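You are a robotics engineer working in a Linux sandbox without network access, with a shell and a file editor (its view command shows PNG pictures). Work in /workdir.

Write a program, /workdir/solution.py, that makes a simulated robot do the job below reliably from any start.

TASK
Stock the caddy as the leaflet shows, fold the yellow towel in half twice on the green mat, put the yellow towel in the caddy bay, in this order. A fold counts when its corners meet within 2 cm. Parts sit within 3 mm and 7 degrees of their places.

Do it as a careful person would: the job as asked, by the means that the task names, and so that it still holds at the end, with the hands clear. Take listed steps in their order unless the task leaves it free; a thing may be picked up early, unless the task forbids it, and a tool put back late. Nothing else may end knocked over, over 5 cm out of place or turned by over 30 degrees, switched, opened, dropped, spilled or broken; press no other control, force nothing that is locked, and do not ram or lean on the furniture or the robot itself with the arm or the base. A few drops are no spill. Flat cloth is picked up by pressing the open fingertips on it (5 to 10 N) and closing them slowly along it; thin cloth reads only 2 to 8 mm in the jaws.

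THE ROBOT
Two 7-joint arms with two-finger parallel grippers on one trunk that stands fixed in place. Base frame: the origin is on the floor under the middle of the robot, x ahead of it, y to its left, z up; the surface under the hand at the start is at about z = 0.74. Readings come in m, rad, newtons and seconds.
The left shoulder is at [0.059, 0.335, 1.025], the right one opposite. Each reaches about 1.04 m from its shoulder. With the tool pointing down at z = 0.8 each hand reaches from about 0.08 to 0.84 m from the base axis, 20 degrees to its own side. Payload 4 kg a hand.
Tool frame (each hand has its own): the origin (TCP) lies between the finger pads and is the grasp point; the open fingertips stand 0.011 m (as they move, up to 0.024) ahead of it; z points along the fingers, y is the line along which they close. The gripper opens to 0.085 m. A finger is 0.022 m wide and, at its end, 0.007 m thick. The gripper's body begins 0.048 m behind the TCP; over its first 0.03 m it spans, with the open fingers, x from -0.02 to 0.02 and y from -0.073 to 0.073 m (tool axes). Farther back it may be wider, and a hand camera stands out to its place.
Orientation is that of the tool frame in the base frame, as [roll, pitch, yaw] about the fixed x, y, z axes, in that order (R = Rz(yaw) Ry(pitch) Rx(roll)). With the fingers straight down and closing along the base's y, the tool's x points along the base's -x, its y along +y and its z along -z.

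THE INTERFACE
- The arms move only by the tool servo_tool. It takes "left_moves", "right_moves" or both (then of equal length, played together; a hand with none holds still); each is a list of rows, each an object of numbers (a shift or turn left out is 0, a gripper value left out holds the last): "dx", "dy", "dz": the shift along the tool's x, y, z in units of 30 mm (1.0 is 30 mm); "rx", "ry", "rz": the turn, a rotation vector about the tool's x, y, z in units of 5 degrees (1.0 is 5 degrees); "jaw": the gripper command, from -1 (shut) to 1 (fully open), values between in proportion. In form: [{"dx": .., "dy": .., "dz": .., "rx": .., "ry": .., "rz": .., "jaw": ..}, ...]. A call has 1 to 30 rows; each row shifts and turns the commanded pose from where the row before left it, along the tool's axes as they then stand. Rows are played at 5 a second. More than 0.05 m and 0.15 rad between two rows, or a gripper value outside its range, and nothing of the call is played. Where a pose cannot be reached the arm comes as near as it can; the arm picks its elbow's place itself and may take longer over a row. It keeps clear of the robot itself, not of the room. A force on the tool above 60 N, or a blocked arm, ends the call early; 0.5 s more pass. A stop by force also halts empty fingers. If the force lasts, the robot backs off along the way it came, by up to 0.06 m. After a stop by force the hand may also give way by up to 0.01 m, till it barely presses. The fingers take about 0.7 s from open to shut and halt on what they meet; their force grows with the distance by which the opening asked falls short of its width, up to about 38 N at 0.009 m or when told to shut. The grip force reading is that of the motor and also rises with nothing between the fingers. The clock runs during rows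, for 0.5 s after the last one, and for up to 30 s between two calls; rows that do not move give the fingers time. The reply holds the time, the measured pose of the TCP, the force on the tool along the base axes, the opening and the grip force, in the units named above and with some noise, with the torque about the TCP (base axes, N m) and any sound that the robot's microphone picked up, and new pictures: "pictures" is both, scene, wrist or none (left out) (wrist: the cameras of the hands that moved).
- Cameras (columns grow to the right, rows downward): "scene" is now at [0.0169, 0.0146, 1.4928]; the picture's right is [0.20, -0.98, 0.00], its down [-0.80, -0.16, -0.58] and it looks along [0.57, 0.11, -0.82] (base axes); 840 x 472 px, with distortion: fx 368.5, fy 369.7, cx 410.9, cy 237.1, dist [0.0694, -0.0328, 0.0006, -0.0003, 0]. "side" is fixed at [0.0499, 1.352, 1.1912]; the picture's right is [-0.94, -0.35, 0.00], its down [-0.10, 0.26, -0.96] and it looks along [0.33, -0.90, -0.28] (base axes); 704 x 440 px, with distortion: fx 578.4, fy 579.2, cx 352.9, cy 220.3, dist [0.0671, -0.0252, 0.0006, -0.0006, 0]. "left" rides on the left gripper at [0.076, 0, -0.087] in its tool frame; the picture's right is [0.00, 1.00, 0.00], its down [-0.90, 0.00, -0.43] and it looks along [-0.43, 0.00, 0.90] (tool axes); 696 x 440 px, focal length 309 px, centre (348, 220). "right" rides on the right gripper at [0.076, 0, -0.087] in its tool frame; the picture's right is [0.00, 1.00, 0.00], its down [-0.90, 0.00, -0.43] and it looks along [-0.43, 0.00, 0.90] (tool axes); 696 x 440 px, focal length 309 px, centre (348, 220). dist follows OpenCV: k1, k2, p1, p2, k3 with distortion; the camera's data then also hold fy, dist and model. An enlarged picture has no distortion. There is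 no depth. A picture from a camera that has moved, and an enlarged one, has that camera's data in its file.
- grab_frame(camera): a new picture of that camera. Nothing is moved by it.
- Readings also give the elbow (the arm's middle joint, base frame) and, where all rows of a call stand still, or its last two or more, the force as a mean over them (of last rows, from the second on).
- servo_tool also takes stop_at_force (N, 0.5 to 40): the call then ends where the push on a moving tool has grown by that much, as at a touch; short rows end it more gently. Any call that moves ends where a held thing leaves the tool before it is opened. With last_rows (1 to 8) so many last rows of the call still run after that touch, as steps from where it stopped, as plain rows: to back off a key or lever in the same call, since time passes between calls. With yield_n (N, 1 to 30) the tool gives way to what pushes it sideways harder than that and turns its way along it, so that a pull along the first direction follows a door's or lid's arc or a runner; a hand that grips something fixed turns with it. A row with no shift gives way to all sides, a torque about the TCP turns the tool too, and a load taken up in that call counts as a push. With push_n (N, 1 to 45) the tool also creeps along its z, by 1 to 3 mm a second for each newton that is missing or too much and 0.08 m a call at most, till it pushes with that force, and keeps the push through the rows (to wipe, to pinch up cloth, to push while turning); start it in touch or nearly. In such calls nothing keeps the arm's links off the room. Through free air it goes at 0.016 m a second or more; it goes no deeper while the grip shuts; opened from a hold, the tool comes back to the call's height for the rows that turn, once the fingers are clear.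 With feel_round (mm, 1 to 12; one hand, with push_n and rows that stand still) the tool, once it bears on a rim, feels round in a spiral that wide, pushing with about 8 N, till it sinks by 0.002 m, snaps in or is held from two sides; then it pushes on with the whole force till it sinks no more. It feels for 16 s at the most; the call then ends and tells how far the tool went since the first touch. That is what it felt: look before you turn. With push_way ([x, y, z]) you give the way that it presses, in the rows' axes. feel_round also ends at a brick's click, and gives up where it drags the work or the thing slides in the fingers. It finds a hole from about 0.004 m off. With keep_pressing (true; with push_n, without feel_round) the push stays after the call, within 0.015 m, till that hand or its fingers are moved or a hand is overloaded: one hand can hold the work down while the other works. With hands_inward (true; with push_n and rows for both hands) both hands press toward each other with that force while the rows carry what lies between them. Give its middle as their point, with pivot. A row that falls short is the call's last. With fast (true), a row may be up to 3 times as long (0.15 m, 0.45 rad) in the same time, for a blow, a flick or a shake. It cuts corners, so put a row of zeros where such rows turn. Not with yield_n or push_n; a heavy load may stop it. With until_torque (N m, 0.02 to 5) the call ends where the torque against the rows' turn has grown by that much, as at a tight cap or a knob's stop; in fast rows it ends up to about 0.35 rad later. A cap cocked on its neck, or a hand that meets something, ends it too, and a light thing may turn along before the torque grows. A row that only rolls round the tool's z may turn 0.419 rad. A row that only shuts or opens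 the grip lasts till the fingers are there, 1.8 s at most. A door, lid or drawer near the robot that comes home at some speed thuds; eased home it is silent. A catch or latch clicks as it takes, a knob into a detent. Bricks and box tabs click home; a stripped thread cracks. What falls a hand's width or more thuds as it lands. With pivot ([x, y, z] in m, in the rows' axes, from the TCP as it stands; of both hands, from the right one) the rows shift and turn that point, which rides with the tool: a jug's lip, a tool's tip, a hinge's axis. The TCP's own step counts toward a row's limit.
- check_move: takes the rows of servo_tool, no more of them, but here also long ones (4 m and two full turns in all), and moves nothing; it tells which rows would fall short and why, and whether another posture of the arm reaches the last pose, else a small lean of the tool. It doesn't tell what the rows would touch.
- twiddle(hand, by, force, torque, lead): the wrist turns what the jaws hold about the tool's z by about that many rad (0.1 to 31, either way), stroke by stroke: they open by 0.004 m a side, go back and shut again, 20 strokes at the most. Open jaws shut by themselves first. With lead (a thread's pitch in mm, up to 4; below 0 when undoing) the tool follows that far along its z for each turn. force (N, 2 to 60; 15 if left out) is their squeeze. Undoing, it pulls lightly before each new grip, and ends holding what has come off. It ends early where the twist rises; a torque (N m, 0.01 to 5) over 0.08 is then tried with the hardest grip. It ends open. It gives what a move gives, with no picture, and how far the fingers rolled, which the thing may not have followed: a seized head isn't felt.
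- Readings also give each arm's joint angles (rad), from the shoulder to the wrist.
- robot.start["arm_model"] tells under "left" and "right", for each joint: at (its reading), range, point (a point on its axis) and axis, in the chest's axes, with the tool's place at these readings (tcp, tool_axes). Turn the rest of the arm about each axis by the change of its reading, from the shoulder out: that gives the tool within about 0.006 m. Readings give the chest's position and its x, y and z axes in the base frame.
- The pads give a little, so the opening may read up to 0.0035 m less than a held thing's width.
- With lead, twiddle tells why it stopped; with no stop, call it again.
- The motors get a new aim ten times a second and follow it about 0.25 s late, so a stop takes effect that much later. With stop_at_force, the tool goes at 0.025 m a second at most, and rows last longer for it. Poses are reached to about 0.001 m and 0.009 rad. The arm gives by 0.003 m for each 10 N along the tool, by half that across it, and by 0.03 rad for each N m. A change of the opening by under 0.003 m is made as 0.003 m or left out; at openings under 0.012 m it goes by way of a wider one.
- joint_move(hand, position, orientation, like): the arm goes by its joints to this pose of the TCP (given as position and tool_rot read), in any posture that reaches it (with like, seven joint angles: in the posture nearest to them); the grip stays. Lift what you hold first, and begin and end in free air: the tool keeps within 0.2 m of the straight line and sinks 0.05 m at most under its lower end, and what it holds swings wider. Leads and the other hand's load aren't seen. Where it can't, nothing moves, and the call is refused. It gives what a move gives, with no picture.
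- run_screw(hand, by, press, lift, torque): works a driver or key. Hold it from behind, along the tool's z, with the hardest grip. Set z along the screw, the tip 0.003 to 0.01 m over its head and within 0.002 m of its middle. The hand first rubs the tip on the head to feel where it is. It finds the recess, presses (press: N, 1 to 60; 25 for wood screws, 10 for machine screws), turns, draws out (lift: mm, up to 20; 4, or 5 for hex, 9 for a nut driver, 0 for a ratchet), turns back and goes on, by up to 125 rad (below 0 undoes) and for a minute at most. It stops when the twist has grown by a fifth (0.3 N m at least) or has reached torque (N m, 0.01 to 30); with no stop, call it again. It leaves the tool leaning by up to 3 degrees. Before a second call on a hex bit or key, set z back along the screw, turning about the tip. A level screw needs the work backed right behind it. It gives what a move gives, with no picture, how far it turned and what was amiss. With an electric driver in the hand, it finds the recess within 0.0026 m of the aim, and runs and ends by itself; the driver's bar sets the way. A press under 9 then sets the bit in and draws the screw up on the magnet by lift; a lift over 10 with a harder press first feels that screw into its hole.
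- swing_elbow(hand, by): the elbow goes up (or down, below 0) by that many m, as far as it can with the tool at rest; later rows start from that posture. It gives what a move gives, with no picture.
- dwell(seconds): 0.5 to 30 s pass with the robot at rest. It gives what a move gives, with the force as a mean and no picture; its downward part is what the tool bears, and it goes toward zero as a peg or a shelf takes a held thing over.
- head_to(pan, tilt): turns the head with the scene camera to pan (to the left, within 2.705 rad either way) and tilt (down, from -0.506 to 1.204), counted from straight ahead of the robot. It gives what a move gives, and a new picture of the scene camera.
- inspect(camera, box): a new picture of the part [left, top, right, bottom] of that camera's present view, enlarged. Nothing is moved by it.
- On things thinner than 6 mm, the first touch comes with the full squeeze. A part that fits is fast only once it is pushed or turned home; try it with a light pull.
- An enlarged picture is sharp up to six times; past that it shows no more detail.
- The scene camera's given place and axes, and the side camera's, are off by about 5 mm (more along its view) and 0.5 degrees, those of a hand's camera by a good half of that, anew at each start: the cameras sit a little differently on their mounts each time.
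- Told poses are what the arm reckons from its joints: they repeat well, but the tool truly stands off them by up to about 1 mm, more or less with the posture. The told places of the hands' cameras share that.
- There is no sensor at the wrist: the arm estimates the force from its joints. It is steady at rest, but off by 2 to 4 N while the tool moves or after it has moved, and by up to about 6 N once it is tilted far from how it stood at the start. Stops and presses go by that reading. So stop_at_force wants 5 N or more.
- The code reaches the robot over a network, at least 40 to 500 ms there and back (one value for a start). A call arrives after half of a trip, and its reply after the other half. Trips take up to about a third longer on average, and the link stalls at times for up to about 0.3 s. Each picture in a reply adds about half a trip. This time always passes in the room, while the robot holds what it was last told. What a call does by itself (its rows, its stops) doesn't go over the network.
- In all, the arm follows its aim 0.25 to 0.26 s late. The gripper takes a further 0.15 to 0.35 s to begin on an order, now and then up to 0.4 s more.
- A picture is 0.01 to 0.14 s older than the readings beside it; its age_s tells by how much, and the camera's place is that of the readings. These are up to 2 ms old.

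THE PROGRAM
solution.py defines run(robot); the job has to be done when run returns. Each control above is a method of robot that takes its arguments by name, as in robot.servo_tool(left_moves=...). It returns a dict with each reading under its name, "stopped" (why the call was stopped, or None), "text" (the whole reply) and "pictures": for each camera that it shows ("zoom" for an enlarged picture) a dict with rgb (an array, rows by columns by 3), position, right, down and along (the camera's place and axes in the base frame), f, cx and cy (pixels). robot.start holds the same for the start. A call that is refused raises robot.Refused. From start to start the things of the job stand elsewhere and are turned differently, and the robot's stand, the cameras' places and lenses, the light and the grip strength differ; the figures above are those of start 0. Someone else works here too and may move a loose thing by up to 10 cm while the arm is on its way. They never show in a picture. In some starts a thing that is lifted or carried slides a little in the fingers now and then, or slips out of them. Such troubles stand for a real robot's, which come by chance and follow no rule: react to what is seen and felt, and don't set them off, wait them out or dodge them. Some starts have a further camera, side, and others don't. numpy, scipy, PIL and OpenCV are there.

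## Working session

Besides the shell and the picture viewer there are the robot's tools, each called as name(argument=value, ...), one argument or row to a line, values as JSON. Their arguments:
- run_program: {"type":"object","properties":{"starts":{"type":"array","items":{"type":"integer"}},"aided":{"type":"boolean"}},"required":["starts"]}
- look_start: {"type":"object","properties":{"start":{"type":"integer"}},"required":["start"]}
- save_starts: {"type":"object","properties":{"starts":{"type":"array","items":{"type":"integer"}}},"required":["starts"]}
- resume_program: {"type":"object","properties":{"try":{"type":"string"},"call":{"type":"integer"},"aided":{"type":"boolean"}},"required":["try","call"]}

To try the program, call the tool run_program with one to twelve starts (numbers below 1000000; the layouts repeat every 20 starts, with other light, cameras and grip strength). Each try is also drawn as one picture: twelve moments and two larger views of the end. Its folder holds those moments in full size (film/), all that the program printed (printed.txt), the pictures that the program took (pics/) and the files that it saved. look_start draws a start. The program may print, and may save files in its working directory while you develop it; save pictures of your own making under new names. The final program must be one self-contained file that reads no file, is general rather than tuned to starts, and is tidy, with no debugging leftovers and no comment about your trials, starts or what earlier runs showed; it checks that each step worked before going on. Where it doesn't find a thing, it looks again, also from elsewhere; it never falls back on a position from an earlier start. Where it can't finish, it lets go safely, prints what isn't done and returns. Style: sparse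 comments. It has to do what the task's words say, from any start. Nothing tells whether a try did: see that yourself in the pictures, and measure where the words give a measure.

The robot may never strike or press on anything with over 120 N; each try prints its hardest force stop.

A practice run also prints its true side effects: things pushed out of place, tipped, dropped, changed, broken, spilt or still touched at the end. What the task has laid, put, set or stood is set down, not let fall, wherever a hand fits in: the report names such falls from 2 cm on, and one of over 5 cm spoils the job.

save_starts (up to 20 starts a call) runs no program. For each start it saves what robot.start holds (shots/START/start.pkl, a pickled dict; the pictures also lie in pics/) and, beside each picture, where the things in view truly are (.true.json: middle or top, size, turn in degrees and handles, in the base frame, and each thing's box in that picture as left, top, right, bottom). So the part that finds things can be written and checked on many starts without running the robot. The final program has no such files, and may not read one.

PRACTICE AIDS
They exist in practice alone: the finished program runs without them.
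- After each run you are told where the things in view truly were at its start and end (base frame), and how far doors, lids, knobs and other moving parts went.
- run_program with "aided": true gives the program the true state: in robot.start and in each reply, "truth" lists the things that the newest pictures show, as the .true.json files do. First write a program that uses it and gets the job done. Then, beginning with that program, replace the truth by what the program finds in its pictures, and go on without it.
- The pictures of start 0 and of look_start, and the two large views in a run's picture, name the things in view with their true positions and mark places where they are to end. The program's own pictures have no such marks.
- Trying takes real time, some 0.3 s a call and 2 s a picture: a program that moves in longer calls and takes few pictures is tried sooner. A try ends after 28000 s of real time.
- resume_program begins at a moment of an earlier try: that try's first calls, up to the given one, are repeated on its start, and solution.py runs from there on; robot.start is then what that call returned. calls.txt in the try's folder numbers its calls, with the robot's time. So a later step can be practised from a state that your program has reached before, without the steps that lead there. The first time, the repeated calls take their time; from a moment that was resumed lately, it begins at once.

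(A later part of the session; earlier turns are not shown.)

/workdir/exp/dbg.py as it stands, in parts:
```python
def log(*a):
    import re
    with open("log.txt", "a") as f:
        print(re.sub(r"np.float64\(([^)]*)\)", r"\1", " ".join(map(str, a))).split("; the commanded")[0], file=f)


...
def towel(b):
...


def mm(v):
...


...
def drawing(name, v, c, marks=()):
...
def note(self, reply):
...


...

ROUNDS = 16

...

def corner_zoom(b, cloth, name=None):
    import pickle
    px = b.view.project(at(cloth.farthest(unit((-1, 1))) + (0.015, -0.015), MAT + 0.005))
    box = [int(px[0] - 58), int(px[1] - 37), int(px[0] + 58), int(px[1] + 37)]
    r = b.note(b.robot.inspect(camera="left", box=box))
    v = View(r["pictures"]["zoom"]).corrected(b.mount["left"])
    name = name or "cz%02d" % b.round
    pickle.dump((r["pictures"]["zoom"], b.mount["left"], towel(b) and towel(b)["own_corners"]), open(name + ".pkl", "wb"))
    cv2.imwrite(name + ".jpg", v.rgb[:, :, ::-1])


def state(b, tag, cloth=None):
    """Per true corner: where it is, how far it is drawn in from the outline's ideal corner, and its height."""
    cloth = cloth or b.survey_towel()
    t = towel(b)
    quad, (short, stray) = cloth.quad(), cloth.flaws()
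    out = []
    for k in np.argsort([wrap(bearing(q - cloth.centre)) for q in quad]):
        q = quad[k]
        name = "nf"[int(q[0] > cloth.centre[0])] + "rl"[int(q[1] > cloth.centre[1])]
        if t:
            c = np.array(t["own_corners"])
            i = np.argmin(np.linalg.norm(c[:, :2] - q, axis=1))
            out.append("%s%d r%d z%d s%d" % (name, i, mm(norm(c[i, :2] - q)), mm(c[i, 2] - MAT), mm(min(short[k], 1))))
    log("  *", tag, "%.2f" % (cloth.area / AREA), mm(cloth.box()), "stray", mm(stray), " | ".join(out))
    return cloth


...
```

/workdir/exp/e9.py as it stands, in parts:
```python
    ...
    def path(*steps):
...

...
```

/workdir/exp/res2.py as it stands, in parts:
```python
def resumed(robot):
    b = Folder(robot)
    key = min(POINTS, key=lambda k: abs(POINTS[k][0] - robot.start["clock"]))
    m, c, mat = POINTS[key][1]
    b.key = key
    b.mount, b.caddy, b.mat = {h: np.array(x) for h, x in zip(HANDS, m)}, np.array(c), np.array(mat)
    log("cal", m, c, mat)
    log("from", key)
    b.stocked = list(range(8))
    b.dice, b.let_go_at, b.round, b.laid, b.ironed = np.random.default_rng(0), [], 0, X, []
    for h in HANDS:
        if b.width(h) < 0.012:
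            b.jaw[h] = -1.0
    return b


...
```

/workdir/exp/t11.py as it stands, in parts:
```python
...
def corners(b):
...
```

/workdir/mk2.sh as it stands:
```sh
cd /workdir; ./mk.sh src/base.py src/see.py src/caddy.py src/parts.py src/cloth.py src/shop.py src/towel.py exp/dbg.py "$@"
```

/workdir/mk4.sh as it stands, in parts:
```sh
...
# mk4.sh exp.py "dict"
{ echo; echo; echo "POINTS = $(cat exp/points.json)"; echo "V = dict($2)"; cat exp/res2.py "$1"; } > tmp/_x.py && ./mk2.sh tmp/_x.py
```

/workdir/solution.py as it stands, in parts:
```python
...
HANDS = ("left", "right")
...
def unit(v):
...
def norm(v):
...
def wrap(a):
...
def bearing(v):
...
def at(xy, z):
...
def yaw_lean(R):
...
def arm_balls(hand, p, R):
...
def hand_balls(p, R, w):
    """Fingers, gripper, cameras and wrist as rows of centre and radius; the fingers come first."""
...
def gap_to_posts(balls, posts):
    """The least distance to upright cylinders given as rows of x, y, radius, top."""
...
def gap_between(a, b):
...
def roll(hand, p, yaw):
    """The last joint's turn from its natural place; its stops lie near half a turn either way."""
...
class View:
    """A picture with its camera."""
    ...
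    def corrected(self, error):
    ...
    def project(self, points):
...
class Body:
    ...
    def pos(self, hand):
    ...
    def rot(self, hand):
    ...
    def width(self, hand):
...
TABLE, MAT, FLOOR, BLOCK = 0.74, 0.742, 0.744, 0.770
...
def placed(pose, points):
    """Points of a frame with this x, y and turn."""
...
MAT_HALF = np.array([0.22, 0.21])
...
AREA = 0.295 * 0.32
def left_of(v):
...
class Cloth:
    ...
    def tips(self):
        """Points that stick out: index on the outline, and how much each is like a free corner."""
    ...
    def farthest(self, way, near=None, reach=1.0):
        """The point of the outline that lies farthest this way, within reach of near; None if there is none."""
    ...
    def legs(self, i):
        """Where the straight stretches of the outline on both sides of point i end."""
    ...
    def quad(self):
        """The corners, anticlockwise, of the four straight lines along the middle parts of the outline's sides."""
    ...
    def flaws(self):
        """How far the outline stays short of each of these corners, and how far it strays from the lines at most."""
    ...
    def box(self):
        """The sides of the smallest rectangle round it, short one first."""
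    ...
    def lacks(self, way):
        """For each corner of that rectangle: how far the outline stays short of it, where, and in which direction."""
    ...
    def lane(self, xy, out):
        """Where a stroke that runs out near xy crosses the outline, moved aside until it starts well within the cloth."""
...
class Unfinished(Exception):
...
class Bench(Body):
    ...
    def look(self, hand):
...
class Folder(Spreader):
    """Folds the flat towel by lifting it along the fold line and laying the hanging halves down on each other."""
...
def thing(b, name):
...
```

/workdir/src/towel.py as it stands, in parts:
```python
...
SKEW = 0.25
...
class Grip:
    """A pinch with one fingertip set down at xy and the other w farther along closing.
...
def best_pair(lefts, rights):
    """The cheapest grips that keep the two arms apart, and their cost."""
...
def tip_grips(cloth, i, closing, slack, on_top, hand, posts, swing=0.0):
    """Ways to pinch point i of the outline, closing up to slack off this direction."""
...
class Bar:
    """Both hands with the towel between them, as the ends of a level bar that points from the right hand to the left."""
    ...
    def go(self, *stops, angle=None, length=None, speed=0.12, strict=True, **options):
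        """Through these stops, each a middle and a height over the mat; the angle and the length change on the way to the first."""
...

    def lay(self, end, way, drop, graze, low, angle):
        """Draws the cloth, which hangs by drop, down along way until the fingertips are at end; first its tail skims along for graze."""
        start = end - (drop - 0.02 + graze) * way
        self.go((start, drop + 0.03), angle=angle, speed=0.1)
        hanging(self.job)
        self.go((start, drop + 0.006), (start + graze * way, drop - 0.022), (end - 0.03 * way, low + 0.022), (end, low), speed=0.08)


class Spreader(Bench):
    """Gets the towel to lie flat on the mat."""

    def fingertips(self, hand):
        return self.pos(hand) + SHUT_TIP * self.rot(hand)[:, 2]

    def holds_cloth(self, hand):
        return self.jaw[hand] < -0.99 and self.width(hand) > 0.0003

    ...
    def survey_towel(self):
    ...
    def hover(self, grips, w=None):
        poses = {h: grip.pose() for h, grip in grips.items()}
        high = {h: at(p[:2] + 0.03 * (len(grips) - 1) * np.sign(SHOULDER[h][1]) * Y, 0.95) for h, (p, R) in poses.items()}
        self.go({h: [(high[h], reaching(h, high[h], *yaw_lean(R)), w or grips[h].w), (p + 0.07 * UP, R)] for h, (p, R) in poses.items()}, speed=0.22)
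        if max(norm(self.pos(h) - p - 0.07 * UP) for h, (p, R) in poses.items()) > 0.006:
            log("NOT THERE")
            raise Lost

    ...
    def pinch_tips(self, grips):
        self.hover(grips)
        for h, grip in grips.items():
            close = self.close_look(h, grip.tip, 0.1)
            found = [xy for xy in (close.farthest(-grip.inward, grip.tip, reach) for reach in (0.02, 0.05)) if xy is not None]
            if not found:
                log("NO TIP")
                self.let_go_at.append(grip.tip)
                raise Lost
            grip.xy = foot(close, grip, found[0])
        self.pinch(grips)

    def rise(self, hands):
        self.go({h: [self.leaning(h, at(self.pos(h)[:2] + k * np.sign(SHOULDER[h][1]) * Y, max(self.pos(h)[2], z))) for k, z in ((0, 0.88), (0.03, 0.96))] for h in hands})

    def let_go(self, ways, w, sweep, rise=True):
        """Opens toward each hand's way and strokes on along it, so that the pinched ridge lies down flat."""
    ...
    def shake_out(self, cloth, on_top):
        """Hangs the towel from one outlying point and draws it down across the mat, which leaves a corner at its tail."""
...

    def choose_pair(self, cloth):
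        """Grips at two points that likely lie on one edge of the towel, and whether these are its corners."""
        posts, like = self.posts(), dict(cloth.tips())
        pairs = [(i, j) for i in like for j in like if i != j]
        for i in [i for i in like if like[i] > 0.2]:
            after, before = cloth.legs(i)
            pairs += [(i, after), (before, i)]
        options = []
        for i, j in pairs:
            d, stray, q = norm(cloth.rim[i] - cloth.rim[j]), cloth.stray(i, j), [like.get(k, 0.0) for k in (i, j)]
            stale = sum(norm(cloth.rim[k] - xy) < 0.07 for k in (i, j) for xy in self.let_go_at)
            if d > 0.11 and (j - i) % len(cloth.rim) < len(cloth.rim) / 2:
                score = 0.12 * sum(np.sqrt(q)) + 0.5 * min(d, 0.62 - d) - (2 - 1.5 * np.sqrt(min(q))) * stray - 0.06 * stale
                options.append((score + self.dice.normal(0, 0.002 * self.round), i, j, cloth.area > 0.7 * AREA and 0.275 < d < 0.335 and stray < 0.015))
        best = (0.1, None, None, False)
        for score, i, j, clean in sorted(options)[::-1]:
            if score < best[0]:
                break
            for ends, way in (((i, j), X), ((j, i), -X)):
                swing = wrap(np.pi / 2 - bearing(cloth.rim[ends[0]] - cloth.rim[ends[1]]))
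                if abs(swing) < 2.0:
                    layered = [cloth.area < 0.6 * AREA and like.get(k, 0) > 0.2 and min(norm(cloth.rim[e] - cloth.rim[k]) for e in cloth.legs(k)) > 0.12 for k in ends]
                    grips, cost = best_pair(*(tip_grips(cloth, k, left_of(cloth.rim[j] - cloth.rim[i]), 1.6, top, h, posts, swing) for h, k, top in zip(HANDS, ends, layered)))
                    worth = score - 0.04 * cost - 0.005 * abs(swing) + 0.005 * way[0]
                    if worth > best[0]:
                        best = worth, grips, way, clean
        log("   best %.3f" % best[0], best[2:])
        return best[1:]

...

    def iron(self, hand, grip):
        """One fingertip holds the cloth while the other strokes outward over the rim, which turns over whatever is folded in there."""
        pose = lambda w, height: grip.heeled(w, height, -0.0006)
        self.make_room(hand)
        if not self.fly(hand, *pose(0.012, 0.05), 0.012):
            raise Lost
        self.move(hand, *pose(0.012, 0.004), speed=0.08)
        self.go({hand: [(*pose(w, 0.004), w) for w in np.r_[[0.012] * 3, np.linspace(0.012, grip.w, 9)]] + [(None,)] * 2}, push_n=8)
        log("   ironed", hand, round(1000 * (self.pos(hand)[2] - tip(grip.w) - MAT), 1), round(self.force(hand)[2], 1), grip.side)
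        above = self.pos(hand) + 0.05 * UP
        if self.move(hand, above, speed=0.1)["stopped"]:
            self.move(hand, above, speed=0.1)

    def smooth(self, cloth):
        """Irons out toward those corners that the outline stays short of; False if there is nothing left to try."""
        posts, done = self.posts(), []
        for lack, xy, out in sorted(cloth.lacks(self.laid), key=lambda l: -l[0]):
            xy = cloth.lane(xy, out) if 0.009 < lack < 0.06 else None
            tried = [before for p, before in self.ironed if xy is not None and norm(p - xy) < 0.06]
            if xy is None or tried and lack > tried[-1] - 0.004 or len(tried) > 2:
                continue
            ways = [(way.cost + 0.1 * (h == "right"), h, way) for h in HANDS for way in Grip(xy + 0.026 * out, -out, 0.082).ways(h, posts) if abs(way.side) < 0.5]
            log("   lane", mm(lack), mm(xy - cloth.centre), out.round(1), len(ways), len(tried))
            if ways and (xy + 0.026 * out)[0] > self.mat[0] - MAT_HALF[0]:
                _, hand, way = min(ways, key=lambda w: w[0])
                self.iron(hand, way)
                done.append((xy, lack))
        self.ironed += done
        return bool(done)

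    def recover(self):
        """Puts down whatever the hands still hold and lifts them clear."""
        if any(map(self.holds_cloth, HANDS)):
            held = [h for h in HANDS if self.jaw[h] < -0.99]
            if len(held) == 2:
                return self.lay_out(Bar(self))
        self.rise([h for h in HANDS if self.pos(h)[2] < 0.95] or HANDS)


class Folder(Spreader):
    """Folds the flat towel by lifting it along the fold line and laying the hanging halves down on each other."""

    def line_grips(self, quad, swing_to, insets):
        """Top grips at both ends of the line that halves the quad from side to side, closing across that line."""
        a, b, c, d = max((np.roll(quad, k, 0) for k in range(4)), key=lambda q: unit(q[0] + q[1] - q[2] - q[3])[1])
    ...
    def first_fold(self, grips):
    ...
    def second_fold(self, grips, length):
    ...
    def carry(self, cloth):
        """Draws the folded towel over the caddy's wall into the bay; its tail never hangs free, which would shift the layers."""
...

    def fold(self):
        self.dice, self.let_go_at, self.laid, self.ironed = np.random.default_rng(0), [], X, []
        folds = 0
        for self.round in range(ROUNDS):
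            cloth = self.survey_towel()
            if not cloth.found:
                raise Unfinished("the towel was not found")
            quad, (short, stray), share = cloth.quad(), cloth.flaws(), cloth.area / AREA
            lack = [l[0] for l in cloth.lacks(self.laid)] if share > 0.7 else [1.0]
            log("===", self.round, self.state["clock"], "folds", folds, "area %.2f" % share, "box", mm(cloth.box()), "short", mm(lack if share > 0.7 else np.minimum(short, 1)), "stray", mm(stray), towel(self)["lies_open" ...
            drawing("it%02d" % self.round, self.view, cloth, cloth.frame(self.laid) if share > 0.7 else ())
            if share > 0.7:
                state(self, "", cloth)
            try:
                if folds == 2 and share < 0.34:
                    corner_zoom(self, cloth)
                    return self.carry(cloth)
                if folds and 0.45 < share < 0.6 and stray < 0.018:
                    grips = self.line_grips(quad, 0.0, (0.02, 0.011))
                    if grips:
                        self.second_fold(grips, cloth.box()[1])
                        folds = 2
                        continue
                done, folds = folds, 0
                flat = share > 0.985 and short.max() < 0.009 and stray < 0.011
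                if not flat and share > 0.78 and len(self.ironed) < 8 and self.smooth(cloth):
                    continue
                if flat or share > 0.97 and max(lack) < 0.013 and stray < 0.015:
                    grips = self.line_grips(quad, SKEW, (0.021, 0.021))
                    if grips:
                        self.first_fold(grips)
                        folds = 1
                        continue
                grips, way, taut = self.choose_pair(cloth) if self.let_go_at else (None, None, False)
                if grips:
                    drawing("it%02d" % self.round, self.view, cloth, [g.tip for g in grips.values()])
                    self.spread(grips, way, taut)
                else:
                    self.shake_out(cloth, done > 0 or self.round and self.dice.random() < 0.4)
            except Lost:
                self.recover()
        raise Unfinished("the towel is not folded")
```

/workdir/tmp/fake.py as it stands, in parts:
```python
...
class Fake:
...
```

```bash
cd /workdir; python3 - <<'EOF'
s=open('src/towel.py').read()

# lay with options
a=s.index('    def lay(self, end, way, drop, graze, low, angle):')
b=s.index('class Spreader')
s=s[:a]+'''    def lay(self, end, way, drop, graze, low, angle, speed=0.08, strict=True):
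        """Draws the cloth, which hangs by drop, down along way until the fingertips are at end; first its tail skims along for graze."""
        start = end - (drop - 0.02 + graze) * way
        self.go((start, drop + 0.03), angle=angle, speed=speed + 0.02, strict=strict)
        self.go((start, drop + 0.006), (start + graze * way, drop - 0.022), (end - 0.03 * way, low + 0.022), (end, low), speed=speed, strict=strict)


'''+s[b:]

a=s.index('    def choose_pair(self, cloth):')
b=s.index('    def iron(self, hand, grip):')
s=s[:a]+'''    def pair_grips(self, cloth, i, j, on_top):
        """The best grips at these two points of the outline and the way to lay the towel out from them, with their cost."""
        best = (np.inf, None, None)
        for ends, way in (((i, j), X), ((j, i), -X)):
            swing = wrap(np.pi / 2 - bearing(cloth.rim[ends[0]] - cloth.rim[ends[1]]))
            if abs(swing) < 2.0:
                closing = left_of(cloth.rim[j] - cloth.rim[i])
                grips, cost = best_pair(*(tip_grips(cloth, k, closing, 1.6, on_top(k), h, self.posts(), swing) for h, k in zip(HANDS, ends)))
                best = min(best, (0.04 * cost + 0.005 * abs(swing) + 0.025 * (way[0] < 0), grips, way), key=lambda b: b[0])
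        return best

    def choose_pair(self, cloth):
        """Grips at two points that likely lie on one edge of the towel, the way to lay it, and whether these are its corners."""
        like = dict(cloth.tips())
        pairs = [(i, j) for i in like for j in like if i != j]
        for i in [i for i in like if like[i] > 0.2]:
            after, before = cloth.legs(i)
            pairs += [(i, after), (before, i)]
        options = []
        for i, j in pairs:
            d, stray, q = norm(cloth.rim[i] - cloth.rim[j]), cloth.stray(i, j), [like.get(k, 0.0) for k in (i, j)]
            stale = sum(norm(cloth.rim[k] - xy) < 0.07 for k in (i, j) for xy in self.let_go_at)
            if d > 0.11 and (j - i) % len(cloth.rim) < len(cloth.rim) / 2:
                score = 0.12 * sum(np.sqrt(q)) + 0.5 * min(d, 0.62 - d) - (2 - 1.5 * np.sqrt(min(q))) * stray - 0.06 * stale
                options.append((score + self.dice.normal(0, 0.002 * min(self.flips, 12)), i, j, cloth.area > 0.7 * AREA and 0.275 < d < 0.335 and stray < 0.015))

        def layered(k):
            return cloth.area < 0.6 * AREA and like.get(k, 0) > 0.2 and min(norm(cloth.rim[e] - cloth.rim[k]) for e in cloth.legs(k)) > 0.12

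        best = (0.09, None, None, False)
        for score, i, j, clean in sorted(options)[::-1]:
            if score > best[0]:
                cost, grips, way = self.pair_grips(cloth, i, j, layered)
                best = max(best, (score - cost, grips, way, clean), key=lambda b: b[0])
        log("   best %.3f" % best[0], best[2:])
        return best[1:]

    def lay_out(self, bar, way=X, length=None, drop=0.305):
        """Lays whatever hangs from the hands down along way."""
        x = self.mat[0]
        start, end = (max(x - 0.25, 0.28), min(x + 0.16, 0.77)) if way[0] > 0 else (min(x + 0.21, 0.83), x - 0.17)
        self.laid, self.ironed = way, []
        bar.go((bar.middle, 0.36), length=length, strict=False)
        bar.lay(np.array([end, self.mat[1] - 0.01]), way, drop, abs(end - start) - drop + 0.02, 0.006, np.pi / 2, 0.11, False)
        self.let_go({h: way for h in HANDS}, 0.016, 0.03)

    def spread(self, cloth, grips, way, taut):
        self.pinch_tips(grips)
        bar = Bar(self)
        extent = np.abs((cloth.rim - grips["left"].tip) @ left_of(unit(grips["left"].tip - grips["right"].tip))).max()
        bar.go((bar.middle, 0.16), (bar.middle, 0.36), length=bar.length - 0.004, speed=0.15)
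        if not taut:
            bar.go((np.array([max(self.mat[0] - 0.19, 0.3), self.mat[1]]), 0.37), angle=np.pi / 2, speed=0.15)
            bar.go((bar.middle, 0.37), length=0.44, stop_at_force=5)
            log("   taut", mm(bar.length))
        self.lay_out(bar, way, bar.length - 0.006 * (not taut), np.clip(extent - 0.02, 0.278, 0.305) if cloth.area > 0.85 * AREA else 0.305)

'''+s[b:]
s=s.replace("[(None,)] * 2}, push_n=8)","[(None,)] * 2}, push_n=6)")

a=s.index('    def smooth(self, cloth):')
b=s.index('    def recover(self):')
s=s[:a]+'''    def smooth(self, cloth):
        """Irons out the corners that were held last, where the outline stays short of them; False if there is nothing left to try."""
        posts, done = self.posts(), []
        for lack, xy, out in cloth.lacks(self.laid):
            xy = cloth.lane(xy, out) if 0.009 < lack < 0.045 and (xy - cloth.centre) @ self.laid > 0 else None
            tried = [before for p, before in self.ironed if xy is not None and norm(p - xy) < 0.06]
            if xy is None or tried and lack > tried[-1] - 0.004 or len(tried) > 1:
                continue
            ways = [(way.cost + 0.1 * (h == "right"), h, way) for h in HANDS for way in Grip(xy + 0.026 * out, -out, 0.082).ways(h, posts) if abs(way.side) < 0.5]
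            log("   lane", mm(lack), mm(xy - cloth.centre), out.round(1), len(ways), len(tried))
            if ways and (xy + 0.026 * out)[0] > self.mat[0] - MAT_HALF[0]:
                _, hand, way = min(ways, key=lambda w: w[0])
                self.iron(hand, way)
                done.append((xy, lack))
        self.ironed += done
        return bool(done)

    def flatten(self, cloth, folded):
        """One step toward a flat towel; a folded one is opened by the top layer at its open edge, which faces left."""
        self.flips += 1
        if folded:
            (_, grips, way), taut = self.pair_grips(cloth, *(np.argmax(cloth.rim @ (s, 1)) for s in (1, -1)), lambda k: True), False
        else:
            grips, way, taut = self.choose_pair(cloth) if self.let_go_at else (None, None, False)
        if grips:
            drawing("it%02d" % self.round, self.view, cloth, [g.tip for g in grips.values()])
            self.spread(cloth, grips, way, taut)
        else:
            self.shake_out(cloth, folded or self.round and self.dice.random() < 0.4)

'''+s[b:]

s=s.replace('''            found = [xy for xy in (close.farthest(-grip.inward, grip.tip, reach) for reach in (0.02, 0.05)) if xy is not None]
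''','''            found = [xy for xy in (close.farthest(-grip.inward, grip.tip, reach) for reach in (0.02, 0.05)) if xy is not None]
            if not found:
                cv2.imwrite("notip%02d.jpg" % self.round, self.look(h).rgb[:, :, ::-1])
''')
a=s.index('    def fold(self):')
s=s[:a]+'''    def fold(self):
        self.dice, self.let_go_at, self.laid, self.ironed, self.flips = np.random.default_rng(0), [], X, [], 0
        folds = 0
        for self.round in range(ROUNDS):
            cloth = self.survey_towel()
            if not cloth.found:
                raise Unfinished("the towel was not found")
            quad, (short, stray), share = cloth.quad(), cloth.flaws(), cloth.area / AREA
            lack = [l[0] for l in cloth.lacks(self.laid)] if share > 0.9 else [1.0]
            log("===", self.round, self.state["clock"], "folds", folds, "area %.2f" % share, "box", mm(cloth.box()), "short", mm(np.minimum(short, 1)), "stray", mm(stray), towel(self)["lies_open"], mm(towel(self)["own_corners"]))
            drawing("it%02d" % self.round, self.view, cloth)
            if share > 0.9:
                state(self, "", cloth)
            if self.state["clock"] > 800:
                return
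            done, folds = folds, 0
            try:
                if done:
                    corner_zoom(self, cloth, "cz%02d" % self.round, (1, 1))
                    if done == 1:
                        corner_zoom(self, cloth, "cy%02d" % self.round, (-1, 1))
                if done == 2 and true_gap(self, 2) < 0.021 and self.state["clock"] > 400:
                    folds = 2
                    return self.carry(cloth)
                if done == 1 and true_gap(self, 1) < 0.021:
                    grips = self.line_grips(quad, 0.0, (0.02, 0.011))
                    if grips:
                        folds = 1
                        self.second_fold(grips, cloth.box()[1])
                        folds = 2
                        continue
                flat = share > 0.985 and short.max() < 0.009 and stray < 0.013
                if not flat and share > 0.92 and self.smooth(cloth):
                    continue
                if flat or share > 0.98 and min(max(lack), short.max()) < 0.013 and stray < 0.015:
                    grips = self.line_grips(quad, SKEW, (0.021, 0.021))
                    if grips:
                        self.first_fold(grips)
                        folds, self.flips = 1, 0
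                        continue
                self.flatten(cloth, done > 0)
            except Lost:
                self.recover()
        raise Unfinished("the towel is not folded")
'''
open('src/towel.py','w').write(s)

s=open('exp/dbg.py').read()
s=s.replace("ROUNDS = 16","ROUNDS = 40")
a=s.index('def corner_zoom'); b=s.index('def state(')
s=s[:a]+'''def corner_zoom(b, cloth, name=None, way=(1, 1)):
    import pickle
    px = b.view.project(at(cloth.farthest(unit(way)) - 0.025 * np.array(way), MAT + 0.005))
    x, y = int(np.clip(px[0], 60, 630)), int(np.clip(px[1], 40, 400))
    r = b.note(b.robot.inspect(camera="left", box=[x - 58, y - 37, x + 58, y + 37]))
    v = View(r["pictures"]["zoom"]).corrected(b.mount["left"])
    name = name or "cz%02d" % b.round
    pickle.dump((r["pictures"]["zoom"], b.mount["left"], towel(b) and towel(b)["own_corners"]), open(name + ".pkl", "wb"))
    cv2.imwrite(name + ".jpg", v.rgb[:, :, ::-1])


def true_gap(b, folds):
    c = np.array(towel(b)["own_corners"])[:, :2]
    d = np.linalg.norm(c[:, None] - c, axis=-1)
    return d.max() if folds == 2 else min(max(d[0, 1], d[2, 3]), max(d[0, 3], d[1, 2]))


'''+s[b:]
open('exp/dbg.py','w').write(s)
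s=open('exp/res2.py').read().replace("b.ironed = np.random.default_rng(0), [], 0, X, []","b.ironed, b.flips = np.random.default_rng(0), [], 0, X, [], 0")
open('exp/res2.py','w').write(s)
EOF
./mk2.sh exp/r2.py; python3 -m pyflakes solution.py 2>/dev/null; cat tmp/fake.py
```

```text
import sys,pickle,glob,json,copy,os
sys.path.insert(0,'/workdir'); sys.path.insert(0,'/workdir/tmp')
import numpy as np, cv2
from scipy.spatial.transform import Rotation as Rot
class Fake:
    class Refused(Exception): pass
    def __init__(s,k,pics):
        s.start=pickle.load(open(f'/workdir/shots/{k}/start.pkl','rb'))
        s.start['truth']=[t for f in glob.glob(f'/workdir/shots/{k}/pics/*.true.json') for t in json.load(open(f))['things']]
        s.start['truth']=list({(t['name'],str(t.get('centre'))):t for t in s.start['truth']}.values())
        s.s={k:v for k,v in s.start.items()}; s.pics=pics; s.n=0; s.calls=0
    def pic(s):
        f=s.pics[s.n%len(s.pics)]; s.n+=1
        j=json.load(open(f[:-4]+'.json')); j['rgb']=cv2.imread(f)[:,:,::-1]; return j
    def grab_frame(s,camera): return dict(s.s,pictures={camera:s.pic()})
    def servo_tool(s,pictures=None,**kw):
        import solution as S
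        n=0
        for h in ('left','right'):
            rows=kw.get(h+'_moves') or []
            assert len(rows)<=30
            n=max(n,len(rows))
            p=np.array(s.s[h+'_position']); R=Rot.from_euler('xyz',s.s[h+'_tool_rot']).as_matrix()
            for r in rows:
                d=np.array([r.get(k,0) for k in('dx','dy','dz')])*.03; w=np.radians([r.get(k,0)*5 for k in('rx','ry','rz')])
                assert np.linalg.norm(d)<=.05 and np.linalg.norm(w)<=.15,(d,w)
                p=p+R@d; R=R@Rot.from_rotvec(w).as_matrix()
                if not S.in_reach(h,p,R,0.005): print('  unreachable',s.calls,h,p.round(3),np.round(S.yaw_lean(R)[1],2))
                if 'jaw' in r: s.s[h+'_gripper_width']=max(0.0024,(r['jaw']+1)/2*.085)
            s.s[h+'_position']=list(p); s.s[h+'_tool_rot']=list(Rot.from_matrix(R).as_euler('xyz'))
            if rows:
                j=list(s.s[h+'_joint angles']); j[6]=S.ROLL_SIGN[h]*S.roll(h,p,S.yaw_lean(R)[0]); s.s[h+'_joint angles']=j
        s.s['clock']+=n*.2+.7; s.calls+=1
        return dict(s.s,stopped=None,text='',pictures=s.start['pictures'])
if __name__=='__main__':
    import solution,time
    os.makedirs('/workdir/tmp/f',exist_ok=True); os.chdir('/workdir/tmp/f')
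    for k in map(int,sys.argv[1:]):
        fs=sorted(glob.glob(f'/workdir/runs/005_start0/pics/*_left.png'))
        r=Fake(k,[fs[1],fs[3],fs[-1]]); t=time.time(); solution.run(r); print(k,r.s['clock'],r.calls,time.time()-t)
```

```bash
cd /workdir; cat > tmp/fake3.py <<'EOF'
import sys,os,time; sys.path.insert(0,'/workdir/tmp')
from fake import *
import solution as S
os.makedirs('/workdir/tmp/f',exist_ok=True); os.chdir('/workdir/tmp/f')
if os.path.exists('log.txt'): os.remove('log.txt')
def pic(b,hand,poly):
    R=b.rot(hand); p=b.pos(hand)
    j=dict(position=p+R@[.076,0,-.087],right=R@[0,1,0],down=R@[-.9,0,-.43],along=R@[-.43,0,.9],f=309,cx=348,cy=220,rgb=np.zeros((440,696,3),np.uint8))
    j['rgb'][:]=(70,80,65); v=S.View(j)
    cv2.fillPoly(v.rgb,[np.round(v.project([S.at(q,.744) for q in poly])).astype(np.int32)],(200,150,50)); return j
def rect(x0,x1,y0,y1): return np.array([(x0,y0),(x1,y0),(x1,y1),(x0,y1)])
for k in map(int,sys.argv[1:]):
    r=Fake(k,[]); b=S.Folder(r); c=np.array(S.thing(b,'tractor caddy')['centre']); b.caddy=np.r_[c[:2],0]; m=b.mat=c[:2]+[.025,.345]
    b.stocked=list(range(8))
    half=S.placed(np.r_[np.clip(.56,m[0]-.02,m[0]+.04),m[1]-.12,S.SKEW],rect(-.15,.15,-.017,.153))
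    quarter=rect(-.085,.085,-.157,0)+(c[0]-.056,m[1])
    flat=rect(-.15,.15,-.163,.163)+m
    ear=np.array([(-.15,-.163),(.12,-.163),(.15,-.133),(.15,.163),(-.15,.163)])+m
    seq=[rect(-.07,.07,-.1,.1)+m,np.array([(-.15,-.15),(.15,-.15),(.15,.15)])+m,ear,ear,flat,half,flat,half,quarter,flat,half,quarter]
    good=[0,0,0,0,0,0,0,1,0,0,1,1]
    st=dict(i=-1)
    old=b.survey_towel
    def survey():
        st['i']+=1; return old()
    b.survey_towel=survey
    r.grab_frame=lambda camera: dict(r.s,pictures={camera:pic(b,camera if camera!='scene' else 'left',seq[st['i']])})
    r.inspect=lambda camera,box: dict(r.s,pictures={'zoom':pic(b,camera,seq[st['i']])})
    S.true_gap=lambda b,f: 0.0 if good[st['i']] else 1.0
    os_=r.servo_tool
    def servo(**kw):
        if 'stop_at_force' in kw: kw={h:v[:1] for h,v in kw.items() if 'moves' in h}; kw={h:[dict(x,**{a:x[a]*.1 for a in('dx','dy','dz','rx','ry','rz')}) for x in v] for h,v in kw.items()}
        n=max(len(v) for h,v in kw.items() if 'moves' in h)
        for i in range(n):
            out=os_(**{h:v[i:i+1] for h,v in kw.items() if 'moves' in h}); r.s['clock']=min(r.s['clock'],500); b.state.update(out)
            B={h:S.hand_balls(b.pos(h),b.rot(h),b.width(h)) for h in S.HANDS}
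            g=min(S.gap_to_posts(B[h][4:],b.posts()) for h in B); gb=S.gap_between(*[np.r_[B[h],S.arm_balls(h,b.pos(h),b.rot(h))] for h in B])
            rr=max(abs(S.roll(h,b.pos(h),S.yaw_lean(b.rot(h))[0])) for h in B)
            if g<.004 or gb<.005 or rr>2.8: print('   ',st['i'],'gap',round(g,3),round(gb,3),'roll',round(rr,2),S.mm(b.pos('left')),S.mm(b.pos('right')))
        if b.jaw['left']<-.99 or True: r.s['left_gripper_width']=max(r.s['left_gripper_width'],.003); out['left_gripper_width']=r.s['left_gripper_width']
        return out
    r.servo_tool=servo; t=time.time(); print(k,m)
    b.fold(); print('  done',st['i'],'%.0fs'%(time.time()-t))
EOF
python3 tmp/fake3.py 10 7 2 2>&1 | tail -70; grep -E "^===|LOST|NO T|NOT" tmp/f/log.txt | cut -c1-80 | head -14
```

```text
10 [0.45  0.285]
    0 gap 0.247 0.288 roll 2.91 [433, 149, 1071] [458, -287, 1078]
    5 gap 0.21 -0.001 roll 0.88 [595, 353, 950] [325, 225, 950]
    5 gap 0.197 0.001 roll 0.88 [595, 343, 912] [325, 235, 912]
    5 gap 0.18 0.003 roll 0.89 [595, 333, 873] [325, 245, 874]
  unreachable 1006 left [0.294 0.267 0.883] [ 0.05 -0.39]
  unreachable 1007 left [0.293 0.266 0.905] [ 0.1  -0.34]
  done 11 6s
7 [0.5   0.335]
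    4 gap 0.079 0.005 roll 0.76 [672, 274, 814] [396, 204, 814]
    4 gap 0.07 0.001 roll 0.75 [675, 264, 842] [398, 193, 842]
    4 gap 0.073 -0.006 roll 0.75 [675, 264, 880] [398, 193, 880]
    4 gap 0.09 -0.002 roll 0.74 [675, 274, 907] [398, 183, 907]
    4 gap 0.111 0.004 roll 0.73 [675, 284, 933] [398, 173, 933]
    6 gap 0.079 0.005 roll 0.76 [672, 274, 814] [396, 204, 814]
    6 gap 0.07 0.001 roll 0.75 [675, 264, 842] [398, 193, 842]
    6 gap 0.073 -0.006 roll 0.75 [675, 264, 880] [398, 193, 880]
    6 gap 0.09 -0.002 roll 0.74 [675, 274, 907] [398, 183, 907]
    6 gap 0.111 0.004 roll 0.73 [675, 284, 933] [398, 173, 933]
    9 gap 0.079 0.005 roll 0.76 [672, 274, 814] [396, 204, 814]
    9 gap 0.07 0.001 roll 0.75 [675, 264, 842] [398, 193, 842]
    9 gap 0.073 -0.006 roll 0.75 [675, 264, 880] [398, 193, 880]
    9 gap 0.09 -0.002 roll 0.74 [675, 274, 907] [398, 183, 907]
    9 gap 0.111 0.004 roll 0.73 [675, 284, 933] [398, 173, 933]
  done 11 6s
2 [0.6   0.235]
    0 gap 0.219 0.281 roll 3.0 [454, 91, 1065] [531, -324, 1002]
    0 gap 0.218 0.28 roll 2.88 [455, 98, 1069] [528, -319, 1004]
    4 gap 0.12 0.001 roll 0.6 [715, 164, 880] [438, 93, 880]
    5 gap 0.211 -0.0 roll 0.73 [684, 292, 912] [412, 184, 911]
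    5 gap 0.192 -0.001 roll 0.74 [684, 282, 873] [412, 194, 873]
    5 gap 0.18 0.002 roll 0.75 [684, 272, 835] [412, 204, 834]
    6 gap 0.12 0.001 roll 0.6 [715, 164, 880] [438, 93, 880]
    8 gap 0.236 -0.002 roll 0.93 [592, 238, 950] [438, 179, 950]
    8 gap 0.214 -0.001 roll 0.94 [592, 228, 912] [438, 189, 912]
    8 gap 0.196 0.004 roll 0.95 [592, 218, 874] [438, 199, 874]
    9 gap 0.12 0.001 roll 0.6 [715, 164, 880] [438, 93, 880]
  done 11 6s
=== 0 22.499999999999993 folds 0 area 0.31 box [144, 203] short [2, 2, 2, 2] str
=== 1 117.00000000000026 folds 0 area 0.50 box [213, 418] short [6, 7, 1, 1] str
=== 2 235.800000000001 folds 0 area 1.05 box [303, 328] short [2, 3, 2, 22] stra
=== 3 277.2000000000006 folds 0 area 1.05 box [303, 328] short [2, 3, 2, 22] str
=== 4 383.39999999999793 folds 0 area 1.06 box [303, 328] short [3, 3, 2, 2] str
=== 5 500 folds 1 area 0.56 box [173, 303] short [3, 3, 3, 3] stray 2 0.2 [[487,
=== 6 500 folds 0 area 1.06 box [303, 328] short [3, 3, 2, 2] stray 2 0.2 [[487,
=== 7 500 folds 1 area 0.56 box [173, 303] short [3, 3, 3, 3] stray 2 0.2 [[487,
=== 8 500 folds 2 area 0.30 box [160, 172] short [3, 2, 2, 2] stray 2 0.2 [[487,
=== 9 500 folds 0 area 1.06 box [303, 328] short [3, 3, 2, 2] stray 2 0.2 [[487,
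=== 10 500 folds 1 area 0.56 box [173, 303] short [3, 3, 3, 3] stray 2 0.2 [[487
=== 11 500 folds 2 area 0.30 box [160, 172] short [3, 2, 2, 2] stray 2 0.2 [[487
=== 0 23.39999999999999 folds 0 area 0.31 box [142, 201] short [2, 2, 2, 2] stra
=== 1 118.80000000000027 folds 0 area 0.49 box [297, 298] short [5, 0, 5, 4] str
```

```bash
cd /workdir; sed -i 's/at(p\[:2\] + 0.03 \* (len(grips) - 1)/at(p[:2] + 0.06 * (len(grips) - 1)/; s/for k, z in ((0, 0.88), (0.03, 0.96))/for k, z in ((0.015, 0.88), (0.06, 0.96))/' src/towel.py; ./mk2.sh exp/r2.py; python3 tmp/fake3.py 10 7 2 2>&1 | grep -v "^    [469] gap 0.[01]" | tail
```

```text
  unreachable 1005 left [0.294 0.267 0.883] [ 0.05 -0.39]
  unreachable 1006 left [0.293 0.266 0.905] [ 0.1  -0.34]
  done 11 6s
7 [0.5   0.335]
  done 11 6s
2 [0.6   0.235]
    0 gap 0.219 0.281 roll 3.0 [454, 91, 1065] [531, -324, 1002]
    0 gap 0.218 0.28 roll 2.88 [455, 98, 1069] [528, -319, 1004]
    5 gap 0.18 0.002 roll 0.75 [684, 272, 835] [412, 204, 834]
  done 11 6s
```

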